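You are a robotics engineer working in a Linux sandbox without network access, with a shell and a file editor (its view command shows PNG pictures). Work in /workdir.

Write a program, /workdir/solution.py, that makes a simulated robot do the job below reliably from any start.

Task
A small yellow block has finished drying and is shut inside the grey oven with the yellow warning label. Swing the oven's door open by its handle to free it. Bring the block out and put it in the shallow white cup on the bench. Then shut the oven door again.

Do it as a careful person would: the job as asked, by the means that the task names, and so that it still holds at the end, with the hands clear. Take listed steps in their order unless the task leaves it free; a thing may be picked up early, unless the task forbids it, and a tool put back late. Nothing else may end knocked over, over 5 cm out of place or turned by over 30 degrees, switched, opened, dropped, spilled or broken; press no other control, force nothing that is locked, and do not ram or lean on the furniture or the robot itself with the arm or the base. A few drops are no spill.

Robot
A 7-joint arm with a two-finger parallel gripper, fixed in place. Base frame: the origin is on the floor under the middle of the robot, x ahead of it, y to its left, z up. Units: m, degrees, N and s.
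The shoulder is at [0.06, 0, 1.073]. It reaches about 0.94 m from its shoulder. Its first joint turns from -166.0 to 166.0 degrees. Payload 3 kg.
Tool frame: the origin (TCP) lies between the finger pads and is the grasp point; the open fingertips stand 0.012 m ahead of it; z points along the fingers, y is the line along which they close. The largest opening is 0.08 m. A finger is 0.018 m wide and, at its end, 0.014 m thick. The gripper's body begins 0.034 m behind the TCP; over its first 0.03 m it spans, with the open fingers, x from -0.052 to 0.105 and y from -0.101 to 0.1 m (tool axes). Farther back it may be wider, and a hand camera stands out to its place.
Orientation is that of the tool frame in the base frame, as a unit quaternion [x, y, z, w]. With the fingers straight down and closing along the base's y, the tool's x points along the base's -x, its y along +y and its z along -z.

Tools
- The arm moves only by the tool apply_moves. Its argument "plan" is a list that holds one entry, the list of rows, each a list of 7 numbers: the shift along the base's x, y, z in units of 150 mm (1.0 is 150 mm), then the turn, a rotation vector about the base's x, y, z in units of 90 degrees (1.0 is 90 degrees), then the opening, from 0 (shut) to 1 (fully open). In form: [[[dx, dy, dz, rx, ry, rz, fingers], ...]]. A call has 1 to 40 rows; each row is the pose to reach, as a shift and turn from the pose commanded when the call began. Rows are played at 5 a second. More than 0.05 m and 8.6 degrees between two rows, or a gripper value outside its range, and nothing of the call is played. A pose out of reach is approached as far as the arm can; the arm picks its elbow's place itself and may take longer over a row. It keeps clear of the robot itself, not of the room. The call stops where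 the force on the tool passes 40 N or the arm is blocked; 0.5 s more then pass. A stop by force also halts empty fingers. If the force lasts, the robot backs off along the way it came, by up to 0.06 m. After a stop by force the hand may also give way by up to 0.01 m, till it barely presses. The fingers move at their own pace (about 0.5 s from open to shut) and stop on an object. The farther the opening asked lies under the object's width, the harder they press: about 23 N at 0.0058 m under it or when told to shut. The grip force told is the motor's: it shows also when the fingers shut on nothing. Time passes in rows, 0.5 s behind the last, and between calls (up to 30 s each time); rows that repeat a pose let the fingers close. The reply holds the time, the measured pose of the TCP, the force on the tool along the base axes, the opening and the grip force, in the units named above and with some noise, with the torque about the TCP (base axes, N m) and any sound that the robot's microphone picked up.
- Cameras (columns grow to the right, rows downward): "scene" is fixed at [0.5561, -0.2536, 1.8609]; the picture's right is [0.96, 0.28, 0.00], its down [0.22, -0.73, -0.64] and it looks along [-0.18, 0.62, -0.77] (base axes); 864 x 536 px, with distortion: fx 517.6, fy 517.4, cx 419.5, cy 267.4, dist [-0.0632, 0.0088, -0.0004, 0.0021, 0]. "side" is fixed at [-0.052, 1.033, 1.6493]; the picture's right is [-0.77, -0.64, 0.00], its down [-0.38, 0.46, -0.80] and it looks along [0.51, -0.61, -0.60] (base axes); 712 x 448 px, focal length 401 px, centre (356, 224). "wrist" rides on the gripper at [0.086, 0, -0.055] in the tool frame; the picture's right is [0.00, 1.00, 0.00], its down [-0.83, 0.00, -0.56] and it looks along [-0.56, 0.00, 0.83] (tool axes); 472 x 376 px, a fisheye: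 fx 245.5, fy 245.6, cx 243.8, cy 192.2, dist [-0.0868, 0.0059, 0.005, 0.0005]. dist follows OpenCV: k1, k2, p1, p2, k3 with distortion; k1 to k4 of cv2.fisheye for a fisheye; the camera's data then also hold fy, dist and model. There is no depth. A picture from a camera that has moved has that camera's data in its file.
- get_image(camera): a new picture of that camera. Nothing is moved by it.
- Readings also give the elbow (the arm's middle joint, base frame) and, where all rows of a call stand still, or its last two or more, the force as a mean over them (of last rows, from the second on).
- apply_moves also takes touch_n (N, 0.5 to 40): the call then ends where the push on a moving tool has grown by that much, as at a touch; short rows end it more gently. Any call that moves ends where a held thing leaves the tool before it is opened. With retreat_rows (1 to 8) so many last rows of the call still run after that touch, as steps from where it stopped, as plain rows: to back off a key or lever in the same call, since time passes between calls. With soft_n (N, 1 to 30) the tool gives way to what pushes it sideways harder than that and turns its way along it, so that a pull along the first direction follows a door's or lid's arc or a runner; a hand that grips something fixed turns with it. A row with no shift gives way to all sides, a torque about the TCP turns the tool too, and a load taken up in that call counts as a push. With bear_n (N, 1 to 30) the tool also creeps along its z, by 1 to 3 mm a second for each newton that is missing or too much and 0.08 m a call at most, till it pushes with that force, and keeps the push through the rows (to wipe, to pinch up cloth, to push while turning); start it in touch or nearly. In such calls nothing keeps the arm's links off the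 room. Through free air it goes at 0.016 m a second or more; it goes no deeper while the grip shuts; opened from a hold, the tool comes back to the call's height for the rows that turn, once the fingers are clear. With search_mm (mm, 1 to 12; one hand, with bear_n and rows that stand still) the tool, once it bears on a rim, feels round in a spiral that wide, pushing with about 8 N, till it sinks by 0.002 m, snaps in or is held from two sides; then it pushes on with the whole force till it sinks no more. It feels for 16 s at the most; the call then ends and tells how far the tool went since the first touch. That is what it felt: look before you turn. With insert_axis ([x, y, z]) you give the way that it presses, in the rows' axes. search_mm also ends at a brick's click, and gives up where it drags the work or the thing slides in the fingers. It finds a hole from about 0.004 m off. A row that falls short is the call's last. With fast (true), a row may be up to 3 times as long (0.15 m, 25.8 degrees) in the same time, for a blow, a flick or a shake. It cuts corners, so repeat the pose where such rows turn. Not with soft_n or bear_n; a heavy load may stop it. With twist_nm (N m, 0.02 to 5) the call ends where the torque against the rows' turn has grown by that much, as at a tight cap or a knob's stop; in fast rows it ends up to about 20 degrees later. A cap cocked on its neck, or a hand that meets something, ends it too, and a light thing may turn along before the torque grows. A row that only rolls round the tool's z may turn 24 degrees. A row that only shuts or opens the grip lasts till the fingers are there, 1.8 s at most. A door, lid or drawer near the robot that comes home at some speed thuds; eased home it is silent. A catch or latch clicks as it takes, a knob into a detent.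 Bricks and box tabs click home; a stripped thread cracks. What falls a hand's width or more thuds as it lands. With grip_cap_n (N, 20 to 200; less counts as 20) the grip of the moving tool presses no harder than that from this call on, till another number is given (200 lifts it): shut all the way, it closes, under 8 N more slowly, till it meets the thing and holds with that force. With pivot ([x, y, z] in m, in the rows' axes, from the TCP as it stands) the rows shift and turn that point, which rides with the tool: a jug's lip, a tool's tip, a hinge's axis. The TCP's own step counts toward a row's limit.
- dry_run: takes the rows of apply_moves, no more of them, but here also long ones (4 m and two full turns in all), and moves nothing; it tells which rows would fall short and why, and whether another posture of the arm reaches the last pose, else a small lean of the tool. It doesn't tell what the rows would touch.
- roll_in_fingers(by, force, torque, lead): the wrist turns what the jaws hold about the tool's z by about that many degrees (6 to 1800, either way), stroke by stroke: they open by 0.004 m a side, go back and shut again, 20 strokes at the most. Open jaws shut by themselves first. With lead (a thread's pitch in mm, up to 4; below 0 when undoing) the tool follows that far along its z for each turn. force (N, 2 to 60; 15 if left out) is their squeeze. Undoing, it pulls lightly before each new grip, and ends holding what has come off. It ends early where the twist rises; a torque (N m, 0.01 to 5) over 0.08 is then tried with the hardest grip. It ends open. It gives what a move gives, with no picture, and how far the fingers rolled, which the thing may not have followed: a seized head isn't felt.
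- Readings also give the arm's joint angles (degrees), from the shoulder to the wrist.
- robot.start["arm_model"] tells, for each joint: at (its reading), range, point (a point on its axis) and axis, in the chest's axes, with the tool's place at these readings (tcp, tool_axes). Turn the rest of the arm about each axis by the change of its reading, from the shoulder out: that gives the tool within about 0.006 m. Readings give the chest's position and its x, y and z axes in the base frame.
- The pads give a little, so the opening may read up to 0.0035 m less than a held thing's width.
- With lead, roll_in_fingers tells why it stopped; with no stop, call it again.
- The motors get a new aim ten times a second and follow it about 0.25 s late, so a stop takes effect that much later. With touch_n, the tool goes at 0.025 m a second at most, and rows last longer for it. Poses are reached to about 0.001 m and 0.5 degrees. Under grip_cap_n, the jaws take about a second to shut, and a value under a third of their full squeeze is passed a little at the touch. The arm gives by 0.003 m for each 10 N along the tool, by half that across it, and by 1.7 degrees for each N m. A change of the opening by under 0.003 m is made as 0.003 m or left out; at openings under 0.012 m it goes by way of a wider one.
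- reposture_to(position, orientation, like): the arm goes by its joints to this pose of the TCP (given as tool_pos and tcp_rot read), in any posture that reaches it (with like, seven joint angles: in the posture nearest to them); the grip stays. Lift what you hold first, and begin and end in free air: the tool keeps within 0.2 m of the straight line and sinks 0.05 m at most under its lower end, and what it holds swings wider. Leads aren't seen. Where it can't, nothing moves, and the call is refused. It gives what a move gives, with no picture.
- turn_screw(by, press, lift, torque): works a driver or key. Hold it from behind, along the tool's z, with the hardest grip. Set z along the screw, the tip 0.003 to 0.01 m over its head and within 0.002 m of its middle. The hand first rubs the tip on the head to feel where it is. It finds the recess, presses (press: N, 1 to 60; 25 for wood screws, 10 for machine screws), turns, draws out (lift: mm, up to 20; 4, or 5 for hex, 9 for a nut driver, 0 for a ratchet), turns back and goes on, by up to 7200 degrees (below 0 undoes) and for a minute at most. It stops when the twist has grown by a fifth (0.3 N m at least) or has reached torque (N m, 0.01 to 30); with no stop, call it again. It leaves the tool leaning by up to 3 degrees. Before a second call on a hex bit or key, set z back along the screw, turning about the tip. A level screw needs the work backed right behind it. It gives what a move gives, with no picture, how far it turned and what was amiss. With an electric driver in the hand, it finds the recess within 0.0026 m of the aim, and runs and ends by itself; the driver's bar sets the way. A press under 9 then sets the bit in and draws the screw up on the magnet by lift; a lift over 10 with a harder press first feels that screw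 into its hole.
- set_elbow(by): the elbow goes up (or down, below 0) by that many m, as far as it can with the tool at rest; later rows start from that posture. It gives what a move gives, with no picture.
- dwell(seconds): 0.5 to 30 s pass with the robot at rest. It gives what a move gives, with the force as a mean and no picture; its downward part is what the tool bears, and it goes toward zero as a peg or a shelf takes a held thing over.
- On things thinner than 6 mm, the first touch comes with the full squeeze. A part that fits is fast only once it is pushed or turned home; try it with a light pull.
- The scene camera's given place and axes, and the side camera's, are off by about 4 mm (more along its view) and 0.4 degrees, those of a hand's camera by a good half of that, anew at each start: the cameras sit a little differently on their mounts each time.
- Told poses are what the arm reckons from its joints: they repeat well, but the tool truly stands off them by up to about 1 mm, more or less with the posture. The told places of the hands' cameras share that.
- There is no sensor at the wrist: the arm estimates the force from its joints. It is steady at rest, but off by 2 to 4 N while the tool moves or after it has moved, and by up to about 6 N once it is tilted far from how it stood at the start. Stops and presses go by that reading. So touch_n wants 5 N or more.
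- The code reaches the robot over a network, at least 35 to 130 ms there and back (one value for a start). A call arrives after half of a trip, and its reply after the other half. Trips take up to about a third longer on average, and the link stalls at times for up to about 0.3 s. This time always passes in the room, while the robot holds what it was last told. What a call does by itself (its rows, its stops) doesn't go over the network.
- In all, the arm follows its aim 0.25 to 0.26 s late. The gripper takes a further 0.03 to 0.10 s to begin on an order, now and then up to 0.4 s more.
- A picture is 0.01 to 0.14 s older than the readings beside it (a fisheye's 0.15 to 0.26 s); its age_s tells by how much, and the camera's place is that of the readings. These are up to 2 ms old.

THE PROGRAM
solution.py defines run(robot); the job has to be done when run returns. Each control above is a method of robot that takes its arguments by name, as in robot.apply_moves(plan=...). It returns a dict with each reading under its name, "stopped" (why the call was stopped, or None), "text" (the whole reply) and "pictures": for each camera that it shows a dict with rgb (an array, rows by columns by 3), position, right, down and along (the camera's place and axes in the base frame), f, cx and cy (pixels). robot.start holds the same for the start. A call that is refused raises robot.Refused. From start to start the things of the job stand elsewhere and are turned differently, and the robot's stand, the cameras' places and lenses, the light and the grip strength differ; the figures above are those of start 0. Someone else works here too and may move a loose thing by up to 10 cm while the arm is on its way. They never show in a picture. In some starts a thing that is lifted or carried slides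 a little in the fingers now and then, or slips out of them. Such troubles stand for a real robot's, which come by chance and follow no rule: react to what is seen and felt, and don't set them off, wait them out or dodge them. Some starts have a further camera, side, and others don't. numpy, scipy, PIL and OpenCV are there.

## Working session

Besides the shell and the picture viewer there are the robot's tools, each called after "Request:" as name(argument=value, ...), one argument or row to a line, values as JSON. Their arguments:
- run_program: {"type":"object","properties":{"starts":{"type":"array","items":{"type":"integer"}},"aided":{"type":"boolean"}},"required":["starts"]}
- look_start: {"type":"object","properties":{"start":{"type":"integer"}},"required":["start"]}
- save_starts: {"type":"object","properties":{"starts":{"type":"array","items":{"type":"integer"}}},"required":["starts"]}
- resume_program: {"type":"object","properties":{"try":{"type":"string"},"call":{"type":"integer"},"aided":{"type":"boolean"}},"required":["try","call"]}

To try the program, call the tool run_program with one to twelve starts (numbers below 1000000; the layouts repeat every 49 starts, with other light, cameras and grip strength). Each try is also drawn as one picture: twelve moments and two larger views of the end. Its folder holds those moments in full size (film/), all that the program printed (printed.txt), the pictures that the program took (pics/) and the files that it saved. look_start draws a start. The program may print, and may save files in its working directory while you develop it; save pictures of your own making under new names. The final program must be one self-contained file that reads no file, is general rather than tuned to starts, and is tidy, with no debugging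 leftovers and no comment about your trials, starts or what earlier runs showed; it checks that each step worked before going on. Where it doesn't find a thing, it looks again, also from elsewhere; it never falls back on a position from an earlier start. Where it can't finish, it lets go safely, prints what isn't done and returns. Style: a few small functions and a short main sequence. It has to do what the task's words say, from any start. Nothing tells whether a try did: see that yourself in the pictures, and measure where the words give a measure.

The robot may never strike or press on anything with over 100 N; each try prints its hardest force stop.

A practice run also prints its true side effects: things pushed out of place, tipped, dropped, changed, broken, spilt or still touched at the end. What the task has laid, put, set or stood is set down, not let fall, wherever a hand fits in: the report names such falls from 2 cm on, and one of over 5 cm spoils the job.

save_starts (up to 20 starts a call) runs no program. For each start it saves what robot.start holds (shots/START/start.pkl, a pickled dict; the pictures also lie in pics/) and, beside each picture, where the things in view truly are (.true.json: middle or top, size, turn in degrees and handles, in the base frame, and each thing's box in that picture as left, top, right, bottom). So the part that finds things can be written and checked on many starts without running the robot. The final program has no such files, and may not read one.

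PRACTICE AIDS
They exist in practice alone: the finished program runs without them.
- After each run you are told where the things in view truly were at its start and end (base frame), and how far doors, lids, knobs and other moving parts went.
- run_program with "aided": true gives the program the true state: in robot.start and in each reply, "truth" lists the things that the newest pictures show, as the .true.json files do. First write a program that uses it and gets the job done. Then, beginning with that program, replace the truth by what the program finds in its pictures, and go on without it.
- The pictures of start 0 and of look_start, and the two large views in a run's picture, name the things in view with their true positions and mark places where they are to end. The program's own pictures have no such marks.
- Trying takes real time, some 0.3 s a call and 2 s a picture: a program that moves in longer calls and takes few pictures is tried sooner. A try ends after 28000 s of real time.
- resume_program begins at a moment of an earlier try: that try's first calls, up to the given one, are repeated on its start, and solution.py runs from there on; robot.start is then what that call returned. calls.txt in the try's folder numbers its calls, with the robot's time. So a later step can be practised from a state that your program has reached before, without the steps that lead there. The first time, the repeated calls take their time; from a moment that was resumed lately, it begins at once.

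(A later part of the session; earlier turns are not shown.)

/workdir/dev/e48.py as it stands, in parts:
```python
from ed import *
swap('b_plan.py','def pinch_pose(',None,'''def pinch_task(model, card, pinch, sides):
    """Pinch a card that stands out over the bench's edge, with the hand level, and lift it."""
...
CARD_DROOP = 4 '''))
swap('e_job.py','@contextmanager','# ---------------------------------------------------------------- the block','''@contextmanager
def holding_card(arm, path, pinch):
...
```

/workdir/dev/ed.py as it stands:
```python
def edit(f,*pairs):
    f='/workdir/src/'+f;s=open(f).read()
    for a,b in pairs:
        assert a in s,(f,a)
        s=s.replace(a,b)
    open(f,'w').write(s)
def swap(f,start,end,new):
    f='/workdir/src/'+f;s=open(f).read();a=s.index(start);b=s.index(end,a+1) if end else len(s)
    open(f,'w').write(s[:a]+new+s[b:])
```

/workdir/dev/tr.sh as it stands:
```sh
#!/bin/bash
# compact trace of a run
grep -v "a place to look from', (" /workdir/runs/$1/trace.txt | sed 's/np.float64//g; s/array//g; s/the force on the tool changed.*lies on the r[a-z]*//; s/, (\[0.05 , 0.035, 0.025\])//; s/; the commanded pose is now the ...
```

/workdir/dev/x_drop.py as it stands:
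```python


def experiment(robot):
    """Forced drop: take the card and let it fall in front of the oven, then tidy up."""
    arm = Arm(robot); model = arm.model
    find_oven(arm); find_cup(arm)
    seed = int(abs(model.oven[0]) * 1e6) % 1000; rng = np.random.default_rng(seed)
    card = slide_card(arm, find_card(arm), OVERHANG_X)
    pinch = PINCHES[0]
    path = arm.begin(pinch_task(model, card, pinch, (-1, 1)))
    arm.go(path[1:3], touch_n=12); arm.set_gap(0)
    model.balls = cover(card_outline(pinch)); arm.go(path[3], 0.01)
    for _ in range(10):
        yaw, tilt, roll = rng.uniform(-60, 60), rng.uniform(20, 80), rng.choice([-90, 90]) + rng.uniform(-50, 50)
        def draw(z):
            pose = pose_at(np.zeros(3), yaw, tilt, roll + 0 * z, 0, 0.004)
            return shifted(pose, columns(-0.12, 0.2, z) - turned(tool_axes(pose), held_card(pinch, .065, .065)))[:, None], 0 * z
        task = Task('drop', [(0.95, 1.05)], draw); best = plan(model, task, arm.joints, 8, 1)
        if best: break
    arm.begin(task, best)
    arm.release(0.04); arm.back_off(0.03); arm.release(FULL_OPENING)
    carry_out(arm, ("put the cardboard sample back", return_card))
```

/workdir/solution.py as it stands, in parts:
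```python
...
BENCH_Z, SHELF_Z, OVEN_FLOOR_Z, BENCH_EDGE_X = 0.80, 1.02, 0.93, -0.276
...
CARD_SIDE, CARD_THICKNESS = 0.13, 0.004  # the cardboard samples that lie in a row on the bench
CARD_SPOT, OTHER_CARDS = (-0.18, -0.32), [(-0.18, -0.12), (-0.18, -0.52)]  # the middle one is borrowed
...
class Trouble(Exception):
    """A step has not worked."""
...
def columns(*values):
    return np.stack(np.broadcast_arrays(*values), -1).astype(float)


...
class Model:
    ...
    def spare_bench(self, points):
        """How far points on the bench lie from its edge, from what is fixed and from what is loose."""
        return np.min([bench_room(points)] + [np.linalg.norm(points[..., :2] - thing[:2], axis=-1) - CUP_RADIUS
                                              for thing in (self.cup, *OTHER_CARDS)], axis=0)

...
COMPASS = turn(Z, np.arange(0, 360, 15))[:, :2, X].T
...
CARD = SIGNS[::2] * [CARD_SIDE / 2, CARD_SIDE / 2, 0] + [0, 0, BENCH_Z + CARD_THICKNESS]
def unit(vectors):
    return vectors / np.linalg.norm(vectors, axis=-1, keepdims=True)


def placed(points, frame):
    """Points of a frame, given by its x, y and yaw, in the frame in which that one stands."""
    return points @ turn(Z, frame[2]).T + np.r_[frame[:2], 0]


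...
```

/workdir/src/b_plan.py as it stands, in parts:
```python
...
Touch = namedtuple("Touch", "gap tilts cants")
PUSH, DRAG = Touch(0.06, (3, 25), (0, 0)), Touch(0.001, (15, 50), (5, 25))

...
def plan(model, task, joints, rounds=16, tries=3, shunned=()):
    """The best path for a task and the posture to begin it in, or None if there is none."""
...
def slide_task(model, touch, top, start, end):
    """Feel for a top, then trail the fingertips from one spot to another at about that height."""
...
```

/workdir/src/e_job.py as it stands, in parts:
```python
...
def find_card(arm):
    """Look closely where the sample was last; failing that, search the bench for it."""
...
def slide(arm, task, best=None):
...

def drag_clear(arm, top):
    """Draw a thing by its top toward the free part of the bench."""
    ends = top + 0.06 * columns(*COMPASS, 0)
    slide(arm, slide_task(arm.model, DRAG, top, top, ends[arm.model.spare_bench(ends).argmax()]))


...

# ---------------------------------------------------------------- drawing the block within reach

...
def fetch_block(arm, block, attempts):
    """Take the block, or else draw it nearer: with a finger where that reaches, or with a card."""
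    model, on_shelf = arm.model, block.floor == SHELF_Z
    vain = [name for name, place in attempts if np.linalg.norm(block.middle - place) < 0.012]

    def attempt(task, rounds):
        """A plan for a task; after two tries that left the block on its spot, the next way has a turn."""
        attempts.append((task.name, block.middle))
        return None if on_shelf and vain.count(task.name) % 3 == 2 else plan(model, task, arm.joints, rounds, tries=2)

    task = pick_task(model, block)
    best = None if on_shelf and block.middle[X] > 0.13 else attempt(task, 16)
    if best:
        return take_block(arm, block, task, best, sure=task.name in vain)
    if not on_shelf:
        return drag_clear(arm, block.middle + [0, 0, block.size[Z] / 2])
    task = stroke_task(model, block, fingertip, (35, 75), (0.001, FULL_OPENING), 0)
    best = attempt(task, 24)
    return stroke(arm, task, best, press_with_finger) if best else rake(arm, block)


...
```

Request:
run_program(
  starts=[1,11,12,29,37,5],
)

```text
start 1: the program ran to its end; ended at 243 s after 127 calls; force stops 0; side effects: sample was dropped, not set down; picture: runs/045_start1/film.png
truly, at the start (base frame, m): drying oven door middle [0.869, 0.152, 1.073], turned to 0.0 degrees (shut 0.0, open 110.0); glue cup top [0.802, 0.45, 0.804], turned 108.0 degrees
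truly, at the end (base frame, m): drying oven door middle [0.869, 0.152, 1.073], turned to 0.0 degrees (shut 0.0, open 110.0); glue cup top [0.802, 0.45, 0.804], turned 108.0 degrees; board sample middle [0.688, -0.38, 0.802], turned -91.0 degrees; pressure gauge needle middle [0.826, -0.365, 0.875], turned to -0.0 degrees (shut 0.0, open 270.0); pump button middle [0.844, -0.48, 0.895], slid to -0.0 (shut 0.0, open 0.003); board sample middle [0.688, -0.18, 0.802], turned -90.0 degrees; board sample middle [0.688, -0.58, 0.802], turned -90.0 degrees; board strength tester power switch middle [0.843, -0.605, 0.894], turned to -12.0 degrees (shut -12.0, open 12.0); sample clamp ring middle [0.988, -0.48, 1.042], slid to 0.0 (shut 0.0, open 0.042); sample clamp lever middle [1.025, -0.48, 1.232], turned to 0.0 degrees (shut 0.0, open 80.0)
truly, parts that move: drying oven door turns from 0 (shut) to 110 (open) degrees: 0 at the start, 0 to 0 on the way, 0 at the end; small made-up carton front flap turns from 0 (shut) to 150 (open) degrees: 100 at the start, 100 to 100 on the way, 100 at the end; drying oven power switch turns from -12 (shut) to 12 (open) degrees: -12 at the start, -12 to -12 on the way, -12 at the end; sample balance side door slides from 0 (shut) to 108 (open) mm: 0 at the start, 0 to 0 on the way, 0 at the end; sample balance tare button slides from 0 (shut) to 2 (open) mm: -0 at the start, -0 to -0 on the way, -0 at the end; pressure gauge needle turns from 0 (shut) to 270 (open) degrees: -0 at the start, -0 to -0 on the way, -0 at the end; sample clamp ring slides from 0 (shut) to 42 (open) mm: 0 at the start, 0 to 0 on the way, 0 at the end; sample clamp lever turns from 0 (shut) to 80 (open) degrees: 0 at the start, 0 to 0 on the way, 0 at the end

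start 11: the program ran to its end; ended at 423 s after 224 calls; force stops 0; side effects: sample was dropped, not set down; picture: runs/045_start11/film.png
truly, at the start (base frame, m): drying oven door middle [0.869, 0.202, 1.073], turned to 0.0 degrees (shut 0.0, open 110.0); glue cup top [0.74, 0.425, 0.804], turned -79.0 degrees
truly, at the end (base frame, m): drying oven door middle [0.869, 0.202, 1.073], turned to 0.0 degrees (shut 0.0, open 110.0); glue cup top [0.74, 0.425, 0.804], turned -79.0 degrees; board sample middle [0.689, -0.335, 0.802], turned -90.0 degrees; pressure gauge needle middle [0.826, -0.315, 0.875], turned to -0.0 degrees (shut 0.0, open 270.0); pump button middle [0.844, -0.43, 0.895], slid to -0.0 (shut 0.0, open 0.003); board sample middle [0.688, -0.53, 0.802], turned -90.0 degrees; board sample middle [0.688, -0.13, 0.802], turned -90.0 degrees; board strength tester power switch middle [0.843, -0.555, 0.894], turned to -12.0 degrees (shut -12.0, open 12.0); sample clamp ring middle [0.988, -0.43, 1.042], slid to 0.0 (shut 0.0, open 0.042); sample clamp lever middle [1.025, -0.43, 1.232], turned to 0.0 degrees (shut 0.0, open 80.0)
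truly, parts that move: drying oven door turns from 0 (shut) to 110 (open) degrees: 0 at the start, 0 to 0 on the way, 0 at the end; small made-up carton front flap turns from 0 (shut) to 150 (open) degrees: 100 at the start, 100 to 100 on the way, 100 at the end; drying oven power switch turns from -12 (shut) to 12 (open) degrees: -12 at the start, -12 to -12 on the way, -12 at the end; sample balance side door slides from 0 (shut) to 108 (open) mm: 0 at the start, 0 to 0 on the way, 0 at the end; sample balance tare button slides from 0 (shut) to 2 (open) mm: -0 at the start, -0 to -0 on the way, -0 at the end; pressure gauge needle turns from 0 (shut) to 270 (open) degrees: -0 at the start, -0 to -0 on the way, -0 at the end; board strength tester power switch turns from -12 (shut) to 12 (open) degrees: -12 at the start, -12 to -12 on the way, -12 at the end; sample clamp ring slides from 0 (shut) to 42 (open) mm: 0 at the start, 0 to 0 on the way, 0 at the end

start 12: the program ran to its end; ended at 362 s after 191 calls; force stops 0; side effects: sample was dropped, not set down; picture: runs/045_start12/film.png
truly, at the start (base frame, m): drying oven door middle [0.819, 0.152, 1.073], turned to 0.0 degrees (shut 0.0, open 110.0); glue cup top [0.63, 0.514, 0.804], turned -11.0 degrees
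truly, at the end (base frame, m): drying oven door middle [0.819, 0.152, 1.073], turned to -0.0 degrees (shut 0.0, open 110.0); glue cup top [0.63, 0.514, 0.804], turned -11.0 degrees; board sample middle [0.638, -0.381, 0.802], turned -90.0 degrees; pressure gauge needle middle [0.776, -0.365, 0.875], turned to -0.0 degrees (shut 0.0, open 270.0); pump button middle [0.794, -0.48, 0.895], slid to -0.0 (shut 0.0, open 0.003); board sample middle [0.638, -0.18, 0.802], turned -90.0 degrees; board sample middle [0.638, -0.58, 0.802], turned -90.0 degrees; board strength tester power switch middle [0.792, -0.605, 0.894], turned to -12.0 degrees (shut -12.0, open 12.0); sample clamp ring middle [0.938, -0.48, 1.042], slid to 0.0 (shut 0.0, open 0.042); sample clamp lever middle [0.975, -0.48, 1.232], turned to 0.0 degrees (shut 0.0, open 80.0)
truly, parts that move: drying oven door turns from 0 (shut) to 110 (open) degrees: 0 at the start, 0 to 0 on the way, -0 at the end; small made-up carton front flap turns from 0 (shut) to 150 (open) degrees: 100 at the start, 100 to 100 on the way, 100 at the end; drying oven power switch turns from -12 (shut) to 12 (open) degrees: -12 at the start, -12 to -12 on the way, -12 at the end; sample balance side door slides from 0 (shut) to 108 (open) mm: 0 at the start, 0 to 0 on the way, 0 at the end; sample balance tare button slides from 0 (shut) to 2 (open) mm: -0 at the start, -0 to -0 on the way, -0 at the end; sample clamp lever turns from 0 (shut) to 80 (open) degrees: 0 at the start, 0 to 0 on the way, 0 at the end; pump button slides from 0 (shut) to 3 (open) mm: -0 at the start, -0 to -0 on the way, -0 at the end; gauge zero button slides from 0 (shut) to 3 (open) mm: -0 at the start, -0 to -0 on the way, -0 at the end

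start 29: the program ran to its end; ended at 962 s after 471 calls; force stops 1, the hardest at 40 N; side effects: sample was pushed out of place; sample was dropped, not set down; picture: runs/045_start29/film.png
truly, at the start (base frame, m): drying oven door middle [0.651, -0.506, 1.073], turned to 0.0 degrees (shut 0.0, open 110.0); glue cup top [0.85, -0.243, 0.804], turned 39.0 degrees
truly, at the end (base frame, m): drying oven door middle [0.651, -0.506, 1.073], turned to 0.0 degrees (shut 0.0, open 110.0); glue cup top [0.85, -0.243, 0.804], turned 39.0 degrees; board sample middle [0.574, -0.396, 0.802], turned -1.0 degrees; drying oven power switch middle [0.758, -0.405, 0.864], turned to -12.0 degrees (shut -12.0, open 12.0); glue cup middle [0.85, -0.243, 0.823], turned 39.0 degrees; board sample middle [0.288, -0.614, 0.802], turned -135.0 degrees
truly, parts that move: drying oven door turns from 0 (shut) to 110 (open) degrees: 0 at the start, 0 to 0 on the way, 0 at the end; small made-up carton front flap turns from 0 (shut) to 150 (open) degrees: 100 at the start, 100 to 100 on the way, 100 at the end; drying oven power switch turns from -12 (shut) to 12 (open) degrees: -12 at the start, -12 to -12 on the way, -12 at the end; sample balance side door slides from 0 (shut) to 108 (open) mm: 0 at the start, 0 to 0 on the way, 0 at the end; sample balance tare button slides from 0 (shut) to 2 (open) mm: -0 at the start, -0 to -0 on the way, -0 at the end; pump button slides from 0 (shut) to 3 (open) mm: -0 at the start, -0 to -0 on the way, -0 at the end; gauge zero button slides from 0 (shut) to 3 (open) mm: -0 at the start, -0 to -0 on the way, -0 at the end; board strength tester power switch turns from -12 (shut) to 12 (open) degrees: -12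 at the start, -12 to -12 on the way, -12 at the end
Trouble with the cardboard sample: the arm was stopped on its way: stopped in row 10: the force on the tool changed by as much as was asked; the commanded pose now lies on the row's line, as far along as the tool got
Trouble with the cardboard sample: the arm was stopped on its way: stopped in row 12: the force on the tool changed by as much as was asked; the commanded pose now lies on the row's line, as far along as the tool got
Trouble with the cardboard sample: the arm was stopped on its way: stopped in row 7: the force on the tool changed by as much as was asked; the commanded pose now lies on the row's line, as far along as the tool got
Trouble with the cardboard sample: the arm was stopped on its way: stopped in row 12: the force on the tool passed its limit at 40 N (the readings are from after the stop); the commanded pose is now the measured one
Trouble with the cardboard sample: the arm was stopped on its way: stopped in row 11: the force on the tool changed by as much as was asked; the commanded pose now lies on the row's line, as far along as the tool got
Trouble with the cardboard sample: the arm was stopped on its way: stopped in row 10: the force on the tool changed by as much as was asked; the commanded pose now lies on the row's line, as far along as the tool got
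Trouble with the cardboard sample: the arm was stopped on its way: stopped in row 13: the force on the tool changed by as much as was asked; the commanded pose now lies on the row's line, as far along as the tool got
Trouble with the cardboard sample: the arm was stopped on its way: stopped in row 9: the force on the tool changed by as much as was asked; the commanded pose now lies on the row's line, as far along as the tool got
Trouble with the cardboard sample: the arm was stopped on its way: stopped in row 13: the force on the tool changed by as much as was asked; the commanded pose now lies on the row's line, as far along as the tool got
Not done: put the cardboard sample back (it does not lie as it did).

start 37: the program ran to its end; ended at 363 s after 192 calls; force stops 0; side effects: sample was dropped, not set down; picture: runs/045_start37/film.png
truly, at the start (base frame, m): drying oven door middle [0.869, 0.102, 1.073], turned to 0.0 degrees (shut 0.0, open 110.0); glue cup top [0.663, 0.422, 0.804], turned 8.0 degrees
truly, at the end (base frame, m): drying oven door middle [0.869, 0.102, 1.073], turned to 0.0 degrees (shut 0.0, open 110.0); glue cup top [0.663, 0.422, 0.804], turned 8.0 degrees; board sample middle [0.688, -0.43, 0.802], turned -90.0 degrees; pressure gauge needle middle [0.826, -0.415, 0.875], turned to -0.0 degrees (shut 0.0, open 270.0); pump button middle [0.844, -0.53, 0.895], slid to -0.0 (shut 0.0, open 0.003); board sample middle [0.688, -0.23, 0.802], turned -90.0 degrees; board sample middle [0.688, -0.63, 0.802], turned -90.0 degrees; board strength tester power switch middle [0.843, -0.655, 0.894], turned to -12.0 degrees (shut -12.0, open 12.0); sample clamp ring middle [0.988, -0.53, 1.042], slid to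 0.0 (shut 0.0, open 0.042); sample clamp lever middle [1.025, -0.53, 1.232], turned to 0.0 degrees (shut 0.0, open 80.0)
truly, parts that move: drying oven door turns from 0 (shut) to 110 (open) degrees: 0 at the start, 0 to 0 on the way, 0 at the end; small made-up carton front flap turns from 0 (shut) to 150 (open) degrees: 100 at the start, 100 to 100 on the way, 100 at the end; drying oven power switch turns from -12 (shut) to 12 (open) degrees: -12 at the start, -12 to -12 on the way, -12 at the end; sample balance side door slides from 0 (shut) to 108 (open) mm: 0 at the start, 0 to 0 on the way, 0 at the end; sample balance tare button slides from 0 (shut) to 2 (open) mm: -0 at the start, -0 to -0 on the way, -0 at the end; pressure gauge needle turns from 0 (shut) to 270 (open) degrees: -0 at the start, -0 to -0 on the way, -0 at the end; pump button slides from 0 (shut) to 3 (open) mm: -0 at the start, -0 to -0 on the way, -0 at the end; gauge zero button slides from 0 (shut) to 3 (open) mm: -0 at the start, -0 to -0 on the way, -0 at the end

start 5: the program ran to its end; ended at 205 s after 114 calls; force stops 0; side effects: none; picture: runs/045_start5/film.png
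truly, at the start (base frame, m): drying oven door middle [0.869, 0.202, 1.073], turned to 0.0 degrees (shut 0.0, open 110.0); glue cup top [0.648, 0.496, 0.804], turned -155.0 degrees
truly, at the end (base frame, m): drying oven door middle [0.869, 0.202, 1.073], turned to 0.0 degrees (shut 0.0, open 110.0); glue cup top [0.648, 0.496, 0.804], turned -155.0 degrees; board sample middle [0.686, -0.332, 0.802], turned -90.0 degrees; pressure gauge needle middle [0.826, -0.315, 0.875], turned to -0.0 degrees (shut 0.0, open 270.0); pump button middle [0.844, -0.43, 0.895], slid to -0.0 (shut 0.0, open 0.003); board sample middle [0.688, -0.53, 0.802], turned -90.0 degrees; board sample middle [0.688, -0.13, 0.802], turned -90.0 degrees; board strength tester power switch middle [0.842, -0.555, 0.894], turned to -12.0 degrees (shut -12.0, open 12.0); sample clamp ring middle [0.988, -0.43, 1.042], slid to 0.0 (shut 0.0, open 0.042); sample clamp lever middle [1.025, -0.43, 1.232], turned to 0.0 degrees (shut 0.0, open 80.0)
truly, parts that move: drying oven door turns from 0 (shut) to 110 (open) degrees: 0 at the start, 0 to 0 on the way, 0 at the end; drying oven power switch turns from -12 (shut) to 12 (open) degrees: -12 at the start, -12 to -12 on the way, -12 at the end; small made-up carton front flap turns from 0 (shut) to 150 (open) degrees: 100 at the start, 100 to 100 on the way, 100 at the end; sample balance side door slides from 0 (shut) to 108 (open) mm: 0 at the start, 0 to 0 on the way, 0 at the end; sample balance tare button slides from 0 (shut) to 2 (open) mm: -0 at the start, -0 to -0 on the way, -0 at the end; pressure gauge needle turns from 0 (shut) to 270 (open) degrees: -0 at the start, -0 to -0 on the way, -0 at the end; pump button slides from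 0 (shut) to 3 (open) mm: -0 at the start, -0 to -0 on the way, -0 at the end; sample clamp ring slides from 0 (shut) to 42 (open) mm: 0 at the start, 0 to 0 on the way, 0 at the end
```

```bash
cd /workdir && dev/tr.sh 045_start29 210 | head -60; dev/tr.sh 045_start11 170
```

```text
4 spot_door ((2.4), (([-0.003, -0.007, -0.072]), (0.07945972018592587)), 'believed 0.0') 0.1s
8 spot_door ((-1.4), (([-0.003, -0.011, -0.292]), (0.05932868958639172)), 'believed 0.0') 0.0s
8 find_oven [  0.495  -0.648 -44.897] 3.6s
12 spot_cup [-0.036  0.534  0.845] 0.1s
16 spot_card Card(x=(-0.1739970748504292), y=(-0.31996414823128866), yaw=(0.04606268100040012), quarters=np.int64(0)) 0.0s
16 plan ('slide a thing along the bench', ((3.0), [25.0, 0.0, -0.49], [-62, 46, -29, 87, 57, 42, -76])) 1.1s
  STOP 22 apply_moves 5 stopped in row 5:  [-0.7, -4.0, 3.3] 0.0601
24 slide ('Fmax 5', 0.0601) 1.6s
29 spot_card Card(x=(-0.25767525866776375), y=(-0.32133439136077196), yaw=(-0.14585797027399394), quarters=np.int64(0)) 0.1s
29 plan ('take the card', ((0.3), [0.304], [-98, 51, -14, 110, 123, 88, -68])) 0.6s
37 plan ('drop', ((0.5), [1.05], [47, 70, -75, 125, 77, -4, -116])) 0.2s
51 spot_card None 0.1s
56 spot_card Card(x=(-0.10979991505850688), y=(0.19714262790699516), yaw=(41.213679811987575), quarters=None) 0.0s
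60 spot_card Card(x=(-0.11165988770596007), y=(0.1962780241623457), yaw=(41.202199459657535), quarters=np.int64(1)) 0.0s
60 plan ('slide a thing along the bench', None) 3.2s
60 plan ('slide a thing along the bench', ((6.6), [44.153, 25.0, 1.49], [20, 59, -61, 103, 7, 43, -66])) 1.0s
  STOP 66 apply_moves 5 stopped in row 5:  [-1.1, -0.3, 0.2] 0.0
68 slide ('Fmax 9', 0.0) 2.5s
73 spot_card Card(x=(-0.12674923566755733), y=(0.2430717784616597), yaw=(41.323132215397976), quarters=np.int64(1)) 0.0s
73 plan ('slide a thing along the bench', None) 3.3s
73 plan ('slide a thing along the bench', ((0.9), [15.0, 25.0, -0.25], [2, 39, -47, 105, 53, 57, -91])) 1.0s
  STOP 79 apply_moves 5 stopped in row 5:  [-1.2, -0.8, 4.9] 0.0
81 slide ('Fmax 11', 0.0) 2.6s
86 spot_card Card(x=(-0.12482256990919122), y=(0.19964451128815633), yaw=(40.98112881649688), quarters=np.int64(1)) 0.0s
86 plan ('slide a thing along the bench', None) 3.1s
86 plan ('slide a thing along the bench', ((2.5), [15.0, 25.0, 1.49], [8, 47, -54, 101, 28, 52, -75])) 1.0s
  STOP 92 apply_moves 5 stopped in row 5:  [-1.0, -1.3, 1.9] 0.0
  STOP 93 apply_moves 20 stopped in row 10:  [0.6, 0.4, 4.4] 0.0
94 slide TROUBLE the arm was stopped on its way: stopped in row 10: 's line, as far along as the tool got
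99 spot_card Card(x=(-0.12379044220530731), y=(0.21754485575711158), yaw=(41.143885639219505), quarters=np.int64(1)) 0.0s
99 plan ('slide a thing along the bench', None) 2.9s
99 plan ('slide a thing along the bench', ((2.8), [15.0, 25.0, 1.02], [6, 45, -50, 101, 23, 52, -70])) 0.9s
  STOP 105 apply_moves 5 stopped in row 5:  [-1.6, 0.3, 1.4] 0.0
107 slide ('Fmax 7', 0.0) 2.3s
112 spot_card Card(x=(-0.12058434036718958), y=(0.2624503296019499), yaw=(41.714290938973136), quarters=np.int64(1)) 0.0s
112 plan ('slide a thing along the bench', None) 3.5s
112 plan ('slide a thing along the bench', ((0.9), [15.0, 25.0, -0.49], [-1, 36, -39, 106, 49, 49, -73])) 1.2s
  STOP 118 apply_moves 5 stopped in row 5:  [1.0, 0.6, 2.6] 0.0
120 slide ('Fmax 9', 0.0) 2.9s
125 spot_card Card(x=(-0.1295121552552674), y=(0.21796859409873376), yaw=(41.247583915693525), quarters=np.int64(1)) 0.1s
125 plan ('slide a thing along the bench', None) 3.1s
125 plan ('slide a thing along the bench', ((1.5), [15.0, 25.0, 0.92], [6, 43, -49, 102, 21, 51, -69])) 1.0s
  STOP 131 apply_moves 5 stopped in row 5:  [0.4, -1.0, 1.3] 0.0
133 slide ('Fmax 10', 0.0) 2.5s
138 spot_card Card(x=(-0.1269687360741391), y=(0.26086406305613635), yaw=(41.94805582308436), quarters=np.int64(1)) 0.0s
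138 plan ('slide a thing along the bench', None) 2.9s
138 plan ('slide a thing along the bench', ((0.9), [15.0, 25.0, 0.157], [-2, 35, -39, 106, 47, 53, -87])) 0.9s
  STOP 144 apply_moves 5 stopped in row 5:  [-0.3, -2.1, 3.6] 0.0
146 slide ('Fmax 10', 0.0) 2.4s
151 spot_card Card(x=(-0.12361375799351779), y=(0.21619577321355885), yaw=(41.75771023485669), quarters=np.int64(1)) 0.0s
151 plan ('slide a thing along the bench', None) 2.8s
151 plan ('slide a thing along the bench', ((0.9), [15.0, 25.0, -0.49], [-4, 36, -42, 105, 49, 56, -92])) 1.0s
  STOP 157 apply_moves 5 stopped in row 5:  [-0.3, 0.5, 2.9] 0.0
159 slide ('Fmax 10', 0.0) 2.5s
164 spot_card Card(x=(-0.11994604615272175), y=(0.17052998533712677), yaw=(41.33231734311656), quarters=np.int64(1)) 0.0s
164 plan ('slide a thing along the bench', None) 2.7s
164 plan ('slide a thing along the bench', ((3.8), [38.006, 25.0, 1.429], [17, 55, -61, 107, 12, 40, -73])) 1.0s
  STOP 170 apply_moves 5 stopped in row 5:  [0.0, 0.2, 0.1] 0.0
172 slide ('Fmax 9', 0.0) 2.4s
177 spot_card Card(x=(-0.13057559710092692), y=(0.2155067952030885), yaw=(41.72089030958186), quarters=np.int64(1)) 0.1s
4 spot_door ((0.0), (([ 0.002, -0.003, -0.21 ]), (0.07398589388658826)), 'believed 0.0') 0.1s
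8 spot_door ((-1.4), (([ 0.005,  0.001, -0.151]), (0.059812884596577354)), 'believed 0.0') 0.1s
8 find_oven [ 0.863 -0.011  0.21 ] 3.6s
12 spot_cup [-0.122  0.442  0.845] 0.1s
16 spot_card Card(x=(-0.17482851991684434), y=(-0.3172795721625821), yaw=(-0.19190693184648921), quarters=np.int64(0)) 0.0s
16 plan ('slide a thing along the bench', ((2.4), [24.219, 0.0, -0.49], [-3, 38, -27, 101, 55, 31, -67])) 1.1s
  STOP 22 apply_moves 5 stopped in row 5:  [-0.2, 0.9, -0.7] 0.06
24 slide ('Fmax 4', 0.06) 1.7s
29 spot_card Card(x=(-0.2530929413165794), y=(-0.3188691703921857), yaw=(-0.1888692866273871), quarters=np.int64(0)) 0.1s
29 plan ('take the card', ((0.5), [1.0], [-47, 42, -7, 129, 132, 87, -80])) 0.7s
39 plan ('drop', ((0.5), [1.019], [83, 44, -64, 111, 133, -2, 51])) 0.2s
52 spot_card None 0.1s
56 spot_card None 0.1s
60 spot_card Card(x=(-0.0729931943109025), y=(0.1874164786561373), yaw=(-17.65745788977662), quarters=None) 0.0s
64 spot_card Card(x=(-0.07201470734373965), y=(0.187440784004763), yaw=(-17.82594607979227), quarters=None) 0.0s
64 plan ('slide a thing along the bench', None) 2.8s
64 plan ('slide a thing along the bench', ((1.4), [19.615, 5.0, -0.106], [57, 61, -56, 85, 52, 44, 11])) 1.0s
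  STOP 70 apply_moves 5 stopped in row 5:  [0.0, 1.0, -1.1] 0.0
72 slide ('Fmax 6', 0.0) 2.7s
77 spot_card Card(x=(-0.10838585726872471), y=(0.19325334365402172), yaw=(-17.69922957032296), quarters=None) 0.0s
77 plan ('slide a thing along the bench', None) 2.8s
77 plan ('slide a thing along the bench', ((8.3), [46.402, 25.0, 1.093], [55, 60, -46, 76, -8, 63, -51])) 0.9s
  STOP 83 apply_moves 5 stopped in row 5:  [1.3, 1.6, 0.9] 0.0
85 slide ('Fmax 7', 0.0) 2.6s
90 spot_card Card(x=(-0.11700050584890574), y=(0.24166053893751177), yaw=(-17.45083491106369), quarters=None) 0.0s
90 plan ('slide a thing along the bench', None) 3.0s
90 plan ('slide a thing along the bench', ((0.9), [15.0, 25.0, -0.299], [42, 43, -30, 90, 44, 50, -58])) 1.0s
  STOP 96 apply_moves 5 stopped in row 5:  [-2.0, 1.1, 2.2] 0.0
98 slide ('Fmax 8', 0.0) 2.4s
103 spot_card Card(x=(-0.12696781401718554), y=(0.20171232435907746), yaw=(-17.481466091346057), quarters=None) 0.0s
103 plan ('slide a thing along the bench', ((7.5), [25.0, 0.0, -0.226], [69, 55, -58, 104, 68, 32, -22])) 1.0s
  STOP 109 apply_moves 5 stopped in row 5:  [0.4, 0.5, 0.0] 0.0597
111 slide ('Fmax 3', 0.0597) 1.4s
116 spot_card Card(x=(-0.25389982919355514), y=(0.18141139387871588), yaw=(0.42456943469734654), quarters=None) 0.0s
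116 plan ('take the card', ((0.7), [1.0], [22, 55, -44, 136, 121, 122, -75])) 0.7s
116 plan ('take the card', ((0.5), [-1.0], [101, 73, -51, 109, -31, 65, 47])) 0.6s
132 relay_card ('Fmax 6', 0.0296) 5.4s
137 spot_card Card(x=(-0.2505273691724697), y=(0.09891856047787682), yaw=(0.10728914095331987), quarters=np.int64(2)) 0.0s
137 plan ('take the card', ((0.7), [1.0], [102, 63, -51, 134, -73, 47, -98])) 0.6s
137 plan ('take the card', ((0.8), [1.0], [25, 58, -47, 136, 124, 125, -73])) 0.7s
156 relay_card ('Fmax 6', 0.0296) 4.7s
161 spot_card Card(x=(-0.2507652305733643), y=(0.10601801748366535), yaw=(0.48710542258712763), quarters=np.int64(1)) 0.0s
161 plan ('take the card', ((0.4), [1.0], [101, 62, -50, 134, -74, 48, -98])) 0.6s
161 plan ('take the card', ((1.1), [1.0], [8, 47, -32, 135, 111, 110, -80])) 0.6s
181 relay_card ('Fmax 5', 0.0296) 4.8s
186 spot_card Card(x=(-0.2549366489369628), y=(0.10350333717980881), yaw=(0.5000892986998835), quarters=np.int64(0)) 0.0s
186 plan ('take the card', ((0.9), [-1.0], [23, 44, -28, 138, -123, 73, 99])) 0.6s
186 plan ('take the card', ((0.5), [-1.0], [97, 67, -50, 121, -41, 58, 57])) 0.6s
203 relay_card ('Fmax 5', 0.0296) 5.5s
211 spot_card Card(x=(-0.2506873726377169), y=(-0.31990199844865824), yaw=(-0.3733678740350612), quarters=np.int64(0)) 0.1s
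211 plan ('slide a thing along the bench', ((1.6), [7.026, 0.0, 0.561], [-36, 31, 6, 101, -9, 54, -25])) 1.0s
  STOP 217 apply_moves 5 stopped in row 5:  [-2.1, 1.0, 1.0] 0.0597
219 slide ('Fmax 4', 0.0597) 1.4s
224 spot_card Card(x=(-0.1752177382189421), y=(-0.3222458658622932), yaw=(-0.11794144486401592), quarters=np.int64(0)) 0.1s
cpu 83 calls 225
```

View /workdir/runs/045_start29/film.png

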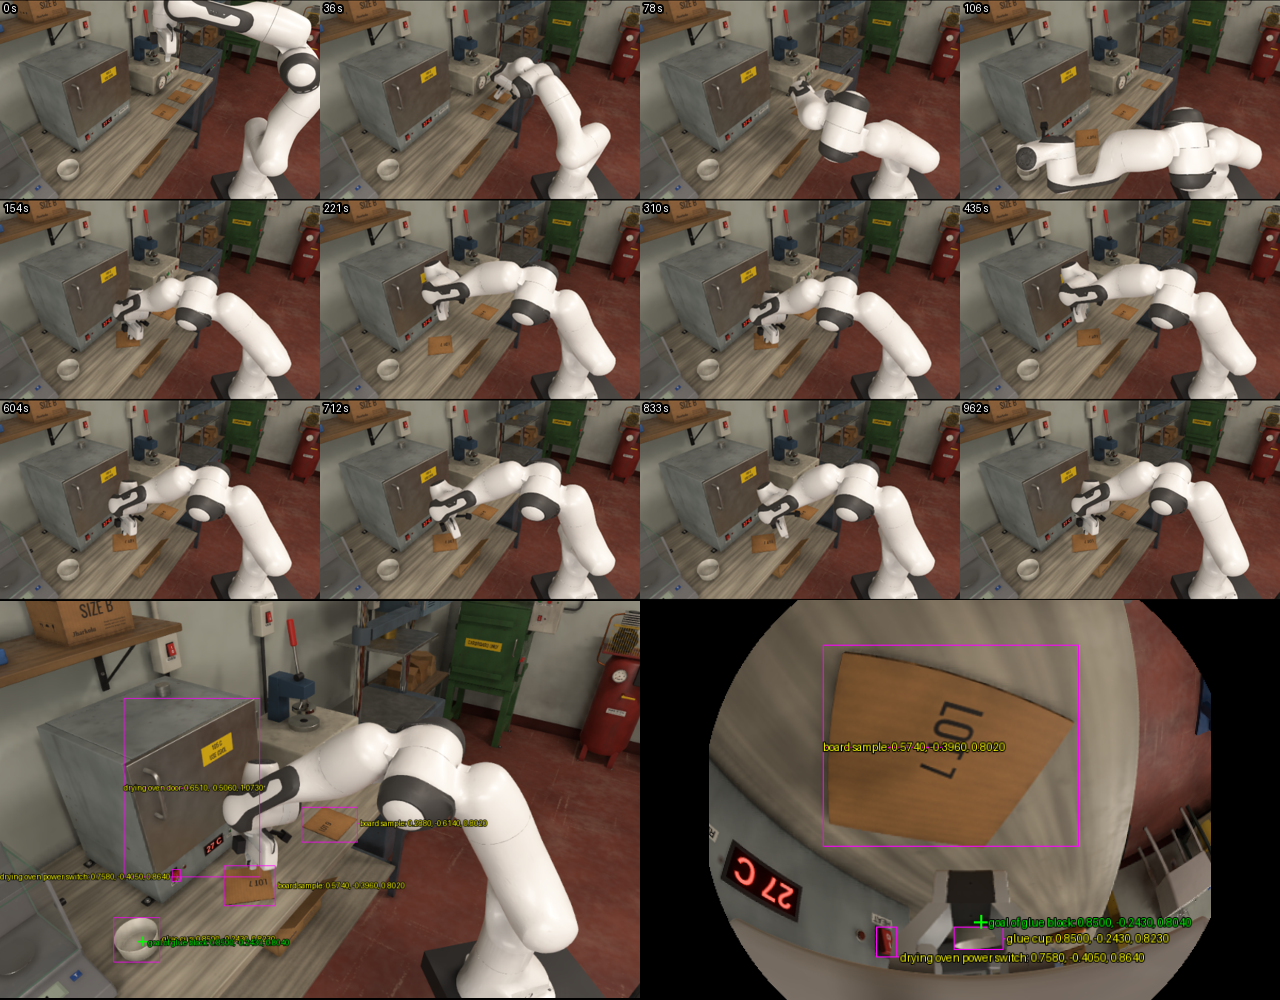

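```bash
cd /workdir/dev && cat > e49.py <<'E'
from ed import *
edit('b_plan.py',('Touch(0.001, (15, 50), (5, 25))','Touch(0.001, (30, 55), (5, 25))'))
swap('e_job.py','def drag_clear(','# ---------------------------------------------------------------- drawing','''def drag_block(arm, block):
    """Draw a block that the fingers cannot get round toward the free part of the bench."""
    top = block.middle + [0, 0, block.size[Z] / 2]
    ends = top + 0.06 * columns(*COMPASS, 0)
    slide(arm, slide_task(arm.model, DRAG, top, top, ends[arm.model.spare_bench(ends).argmax()]))


def slide_card(arm, card, goal):
    """Push a card till its middle is at the x of goal, and tell how it lies then. If need be, drag it first."""
    model = arm.model
    for _ in range(8):
        if abs(card.x - goal) < 0.008:
            return card
        top, way = np.array([card.x, card.y, BENCH_Z + CARD_THICKNESS]), np.array([goal - card.x, 0, 0])
        start = top - unit(way) * (placed(CARD, [0, 0, card.yaw])[:, X].max() + 0.015)
        task = slide_task(model, PUSH, top, start, top + way - unit(way) * CARD_SIDE / 2)
        aside = min((card.y - thing[Y] for thing in (model.cup, *OTHER_CARDS)), key=abs)
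        best = plan(model, task, arm.joints) if abs(aside) > 0.15 else None
        if best is None:
            way = np.clip(way, -0.07, 0.07) if abs(aside) > 0.15 else np.array([0, np.copysign(0.07, aside), 0])
            task = slide_task(model, DRAG, top, top, top + way)
        slide(arm, task, best)
        arm.card = tuple(top + way)
        card = find_card(arm)
    raise Trouble("the cardboard sample does not slide")


''')
edit('e_job.py',('return drag_clear(arm, block.middle + [0, 0, block.size[Z] / 2])','return drag_block(arm, block)'))
E
python e49.py; cd .. && cat src/*.py dev/spy2.py dev/x_drop.py > solution.py
```

```text
(no output)
```

Request:
run_program(
  starts=[29,19,25,32,41],
)

```text
start 29: the program ran to its end; ended at 249 s after 133 calls; force stops 0; side effects: sample was dropped, not set down; picture: runs/046_start29/film.png
truly, at the start (base frame, m): drying oven door middle [0.651, -0.506, 1.073], turned to 0.0 degrees (shut 0.0, open 110.0); glue cup top [0.85, -0.243, 0.804], turned 39.0 degrees
truly, at the end (base frame, m): drying oven door middle [0.651, -0.506, 1.073], turned to 0.0 degrees (shut 0.0, open 110.0); glue cup top [0.85, -0.243, 0.804], turned 39.0 degrees; board sample middle [0.144, -0.754, 0.802], turned -136.0 degrees; pressure gauge needle middle [0.256, -0.842, 0.875], turned to -0.0 degrees (shut 0.0, open 270.0); pump button middle [0.187, -0.936, 0.895], slid to -0.0 (shut 0.0, open 0.003); gauge zero button middle [0.144, -0.979, 0.895], slid to -0.0 (shut 0.0, open 0.003); board sample middle [0.288, -0.614, 0.802], turned -135.0 degrees; board sample middle [0.006, -0.897, 0.802], turned -135.0 degrees; board strength tester power switch middle [0.097, -1.024, 0.894], turned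 to -12.0 degrees (shut -12.0, open 12.0); sample clamp ring middle [0.288, -1.038, 1.042], slid to 0.0 (shut 0.0, open 0.042); sample clamp lever middle [0.314, -1.064, 1.232], turned to 0.0 degrees (shut 0.0, open 80.0)
truly, parts that move: drying oven door turns from 0 (shut) to 110 (open) degrees: 0 at the start, 0 to 0 on the way, 0 at the end; small made-up carton front flap turns from 0 (shut) to 150 (open) degrees: 100 at the start, 100 to 100 on the way, 100 at the end; drying oven power switch turns from -12 (shut) to 12 (open) degrees: -12 at the start, -12 to -12 on the way, -12 at the end; sample balance side door slides from 0 (shut) to 108 (open) mm: 0 at the start, 0 to 0 on the way, 0 at the end; sample balance tare button slides from 0 (shut) to 2 (open) mm: -0 at the start, -0 to -0 on the way, -0 at the end; pump button slides from 0 (shut) to 3 (open) mm: -0 at the start, -0 to -0 on the way, -0 at the end; gauge zero button slides from 0 (shut) to 3 (open) mm: -0 at the start, -0 to -0 on the way, -0 at the end; board strength tester power switch turns from -12 (shut) to 12 (open) degrees: -12 at the start, -12 to -12 on the way, -12 at the end

start 19: the program ran to its end; ended at 281 s after 151 calls; force stops 0; side effects: sample was dropped, not set down; picture: runs/046_start19/film.png
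truly, at the start (base frame, m): drying oven door middle [0.869, 0.152, 1.073], turned to 0.0 degrees (shut 0.0, open 110.0); glue cup top [0.734, 0.408, 0.804], turned -107.0 degrees
truly, at the end (base frame, m): drying oven door middle [0.869, 0.152, 1.073], turned to 0.0 degrees (shut 0.0, open 110.0); glue cup top [0.734, 0.408, 0.804], turned -107.0 degrees; board sample middle [0.688, -0.383, 0.802], turned -91.0 degrees; pressure gauge needle middle [0.826, -0.365, 0.875], turned to -0.0 degrees (shut 0.0, open 270.0); pump button middle [0.844, -0.48, 0.895], slid to -0.0 (shut 0.0, open 0.003); gauge zero button middle [0.844, -0.54, 0.895], slid to -0.0 (shut 0.0, open 0.003); board sample middle [0.688, -0.18, 0.802], turned -90.0 degrees; board sample middle [0.688, -0.58, 0.802], turned -90.0 degrees; board strength tester power switch middle [0.843, -0.605, 0.894], turned to -12.0 degrees (shut -12.0, open 12.0); sample clamp ring middle [0.988, -0.48, 1.042], slid to 0.0 (shut 0.0, open 0.042); sample clamp lever middle [1.025, -0.48, 1.232], turned to 0.0 degrees (shut 0.0, open 80.0)
truly, parts that move: drying oven door turns from 0 (shut) to 110 (open) degrees: 0 at the start, 0 to 0 on the way, 0 at the end; small made-up carton front flap turns from 0 (shut) to 150 (open) degrees: 100 at the start, 100 to 100 on the way, 100 at the end; drying oven power switch turns from -12 (shut) to 12 (open) degrees: -12 at the start, -12 to -12 on the way, -12 at the end; small made-up carton right flap turns from 0 (shut) to 150 (open) degrees: 100 at the start, 100 to 100 on the way, 100 at the end; sample balance side door slides from 0 (shut) to 108 (open) mm: 0 at the start, 0 to 0 on the way, 0 at the end; sample balance tare button slides from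 0 (shut) to 2 (open) mm: -0 at the start, -0 to -0 on the way, -0 at the end; pressure gauge needle turns from 0 (shut) to 270 (open) degrees: -0 at the start, -0 to -0 on the way, -0 at the end; pump button slides from 0 (shut) to 3 (open) mm: -0 at the start, -0 to -0 on the way, -0 at the end

start 25: the program crashed; ended at 80 s after 43 calls; force stops 0; side effects: sample tipped; sample was pushed out of place; picture: runs/046_start25/film.png
truly, at the start (base frame, m): drying oven door middle [0.869, 0.102, 1.073], turned to 0.0 degrees (shut 0.0, open 110.0); glue cup top [0.795, 0.286, 0.804], turned 83.0 degrees
truly, at the end (base frame, m): drying oven door middle [0.869, 0.102, 1.073], turned to 0.0 degrees (shut 0.0, open 110.0); glue cup top [0.795, 0.286, 0.804], turned 83.0 degrees; board sample middle [0.703, 0.045, 0.802], turned 113.0 degrees; drying oven power switch middle [0.873, 0.25, 0.864], turned to -12.0 degrees (shut -12.0, open 12.0); glue cup middle [0.795, 0.286, 0.823], turned 83.0 degrees; board sample middle [0.688, -0.23, 0.802], turned -90.0 degrees
truly, parts that move: drying oven door turns from 0 (shut) to 110 (open) degrees: 0 at the start, 0 to 0 on the way, 0 at the end; small made-up carton front flap turns from 0 (shut) to 150 (open) degrees: 100 at the start, 100 to 100 on the way, 100 at the end; drying oven power switch turns from -12 (shut) to 12 (open) degrees: -12 at the start, -12 to -12 on the way, -12 at the end; sample balance side door slides from 0 (shut) to 108 (open) mm: 0 at the start, 0 to 0 on the way, 0 at the end; sample balance tare button slides from 0 (shut) to 2 (open) mm: -0 at the start, -0 to -0 on the way, -0 at the end; pressure gauge needle turns from 0 (shut) to 270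 (open) degrees: -0 at the start, -0 to -0 on the way, -0 at the end; gauge zero button slides from 0 (shut) to 3 (open) mm: -0 at the start, -0 to -0 on the way, -0 at the end; board strength tester power switch turns from -12 (shut) to 12 (open) degrees: -12 at the start, -12 to -12 on the way, -12 at the end
Traceback (most recent call last):
  File "solution.py", line 1437, in run
    try: globals().get('experiment', _run)(SPY)
         ~~~~~~~~~~~~~~~~~~~~~~~~~~~~~~~~~^^^^^
  File "solution.py", line 1459, in experiment
    arm.begin(task, best)
    ~~~~~~~~~^^^^^^^^^^^^
  File "solution.py", line 913, in begin
    self.transfer(best.joints)
    ~~~~~~~~~~~~~^^^^^^^^^^^^^
  File "solution.py", line 902, in transfer
    self.step_to(joints)
    ~~~~~~~~~~~~^^^^^^^^
  File "solution.py", line 889, in step_to
    raise Trouble(f"the arm was stopped on its way: {self.stopped}")
<run_path>.Trouble: the arm was stopped on its way: the held thing left the tool; the commanded pose is now the measured one

start 32: the program ran to its end; ended at 257 s after 139 calls; force stops 0; side effects: sample was dropped, not set down; picture: runs/046_start32/film.png
truly, at the start (base frame, m): drying oven door middle [0.819, 0.152, 1.073], turned to 0.0 degrees (shut 0.0, open 110.0); glue cup top [0.715, 0.455, 0.804], turned -91.0 degrees
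truly, at the end (base frame, m): drying oven door middle [0.819, 0.152, 1.073], turned to 0.0 degrees (shut 0.0, open 110.0); glue cup top [0.715, 0.455, 0.804], turned -91.0 degrees; board sample middle [0.64, -0.381, 0.802], turned -91.0 degrees; pressure gauge needle middle [0.776, -0.365, 0.875], turned to -0.0 degrees (shut 0.0, open 270.0); pump button middle [0.794, -0.48, 0.895], slid to -0.0 (shut 0.0, open 0.003); board sample middle [0.638, -0.58, 0.802], turned -90.0 degrees; board sample middle [0.638, -0.18, 0.802], turned -90.0 degrees; board strength tester power switch middle [0.793, -0.605, 0.894], turned to -12.0 degrees (shut -12.0, open 12.0); sample clamp ring middle [0.938, -0.48, 1.042], slid to 0.0 (shut 0.0, open 0.042)
truly, parts that move: drying oven door turns from 0 (shut) to 110 (open) degrees: 0 at the start, 0 to 0 on the way, 0 at the end; drying oven power switch turns from -12 (shut) to 12 (open) degrees: -12 at the start, -12 to -12 on the way, -12 at the end; sample balance side door slides from 0 (shut) to 108 (open) mm: 0 at the start, 0 to 0 on the way, 0 at the end; sample balance tare button slides from 0 (shut) to 2 (open) mm: -0 at the start, -0 to -0 on the way, -0 at the end; pressure gauge needle turns from 0 (shut) to 270 (open) degrees: -0 at the start, -0 to -0 on the way, -0 at the end; pump button slides from 0 (shut) to 3 (open) mm: -0 at the start, -0 to -0 on the way, -0 at the end; board strength tester power switch turns from -12 (shut) to 12 (open) degrees: -12 at the start, -12 to -12 on the way, -12 at the end; sample clamp ring slides from 0 (shut) to 42 (open) mm: 0 at the start, 0 to 0 on the way, 0 at the end

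start 41: the program ran to its end; ended at 209 s after 116 calls; force stops 0; side effects: sample was dropped, not set down; picture: runs/046_start41/film.png
truly, at the start (base frame, m): drying oven door middle [0.769, 0.152, 1.073], turned to 0.0 degrees (shut 0.0, open 110.0); glue cup top [0.529, 0.335, 0.804], turned -10.0 degrees
truly, at the end (base frame, m): drying oven door middle [0.769, 0.152, 1.073], turned to 0.0 degrees (shut 0.0, open 110.0); glue cup top [0.529, 0.335, 0.804], turned -10.0 degrees; board sample middle [0.588, -0.382, 0.802], turned -90.0 degrees; pressure gauge needle middle [0.726, -0.365, 0.875], turned to -0.0 degrees (shut 0.0, open 270.0); pump button middle [0.744, -0.48, 0.895], slid to -0.0 (shut 0.0, open 0.003); board sample middle [0.588, -0.58, 0.802], turned -90.0 degrees; board sample middle [0.588, -0.18, 0.802], turned -90.0 degrees; board strength tester power switch middle [0.742, -0.605, 0.894], turned to -12.0 degrees (shut -12.0, open 12.0); sample clamp ring middle [0.888, -0.48, 1.042], slid to 0.0 (shut 0.0, open 0.042); sample clamp lever middle [0.925, -0.48, 1.232], turned to 0.0 degrees (shut 0.0, open 80.0)
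truly, parts that move: drying oven door turns from 0 (shut) to 110 (open) degrees: 0 at the start, 0 to 0 on the way, 0 at the end; drying oven power switch turns from -12 (shut) to 12 (open) degrees: -12 at the start, -12 to -12 on the way, -12 at the end; sample balance side door slides from 0 (shut) to 108 (open) mm: 0 at the start, 0 to 0 on the way, 0 at the end; sample balance tare button slides from 0 (shut) to 2 (open) mm: -0 at the start, -0 to -0 on the way, -0 at the end; sample clamp lever turns from 0 (shut) to 80 (open) degrees: 0 at the start, 0 to 0 on the way, 0 at the end; pressure gauge needle turns from 0 (shut) to 270 (open) degrees: -0 at the start, -0 to -0 on the way, -0 at the end; pump button slides from 0 (shut) to 3 (open) mm: -0 at the start, -0 to -0 on the way, -0 at the end; gauge zero button slides from 0 (shut) to 3 (open) mm: -0 at the start, -0 to -0 on the way, -0 at the end
```

```bash
cd /workdir && cat src/*.py dev/spy2.py > solution.py
```

```text
(no output)
```

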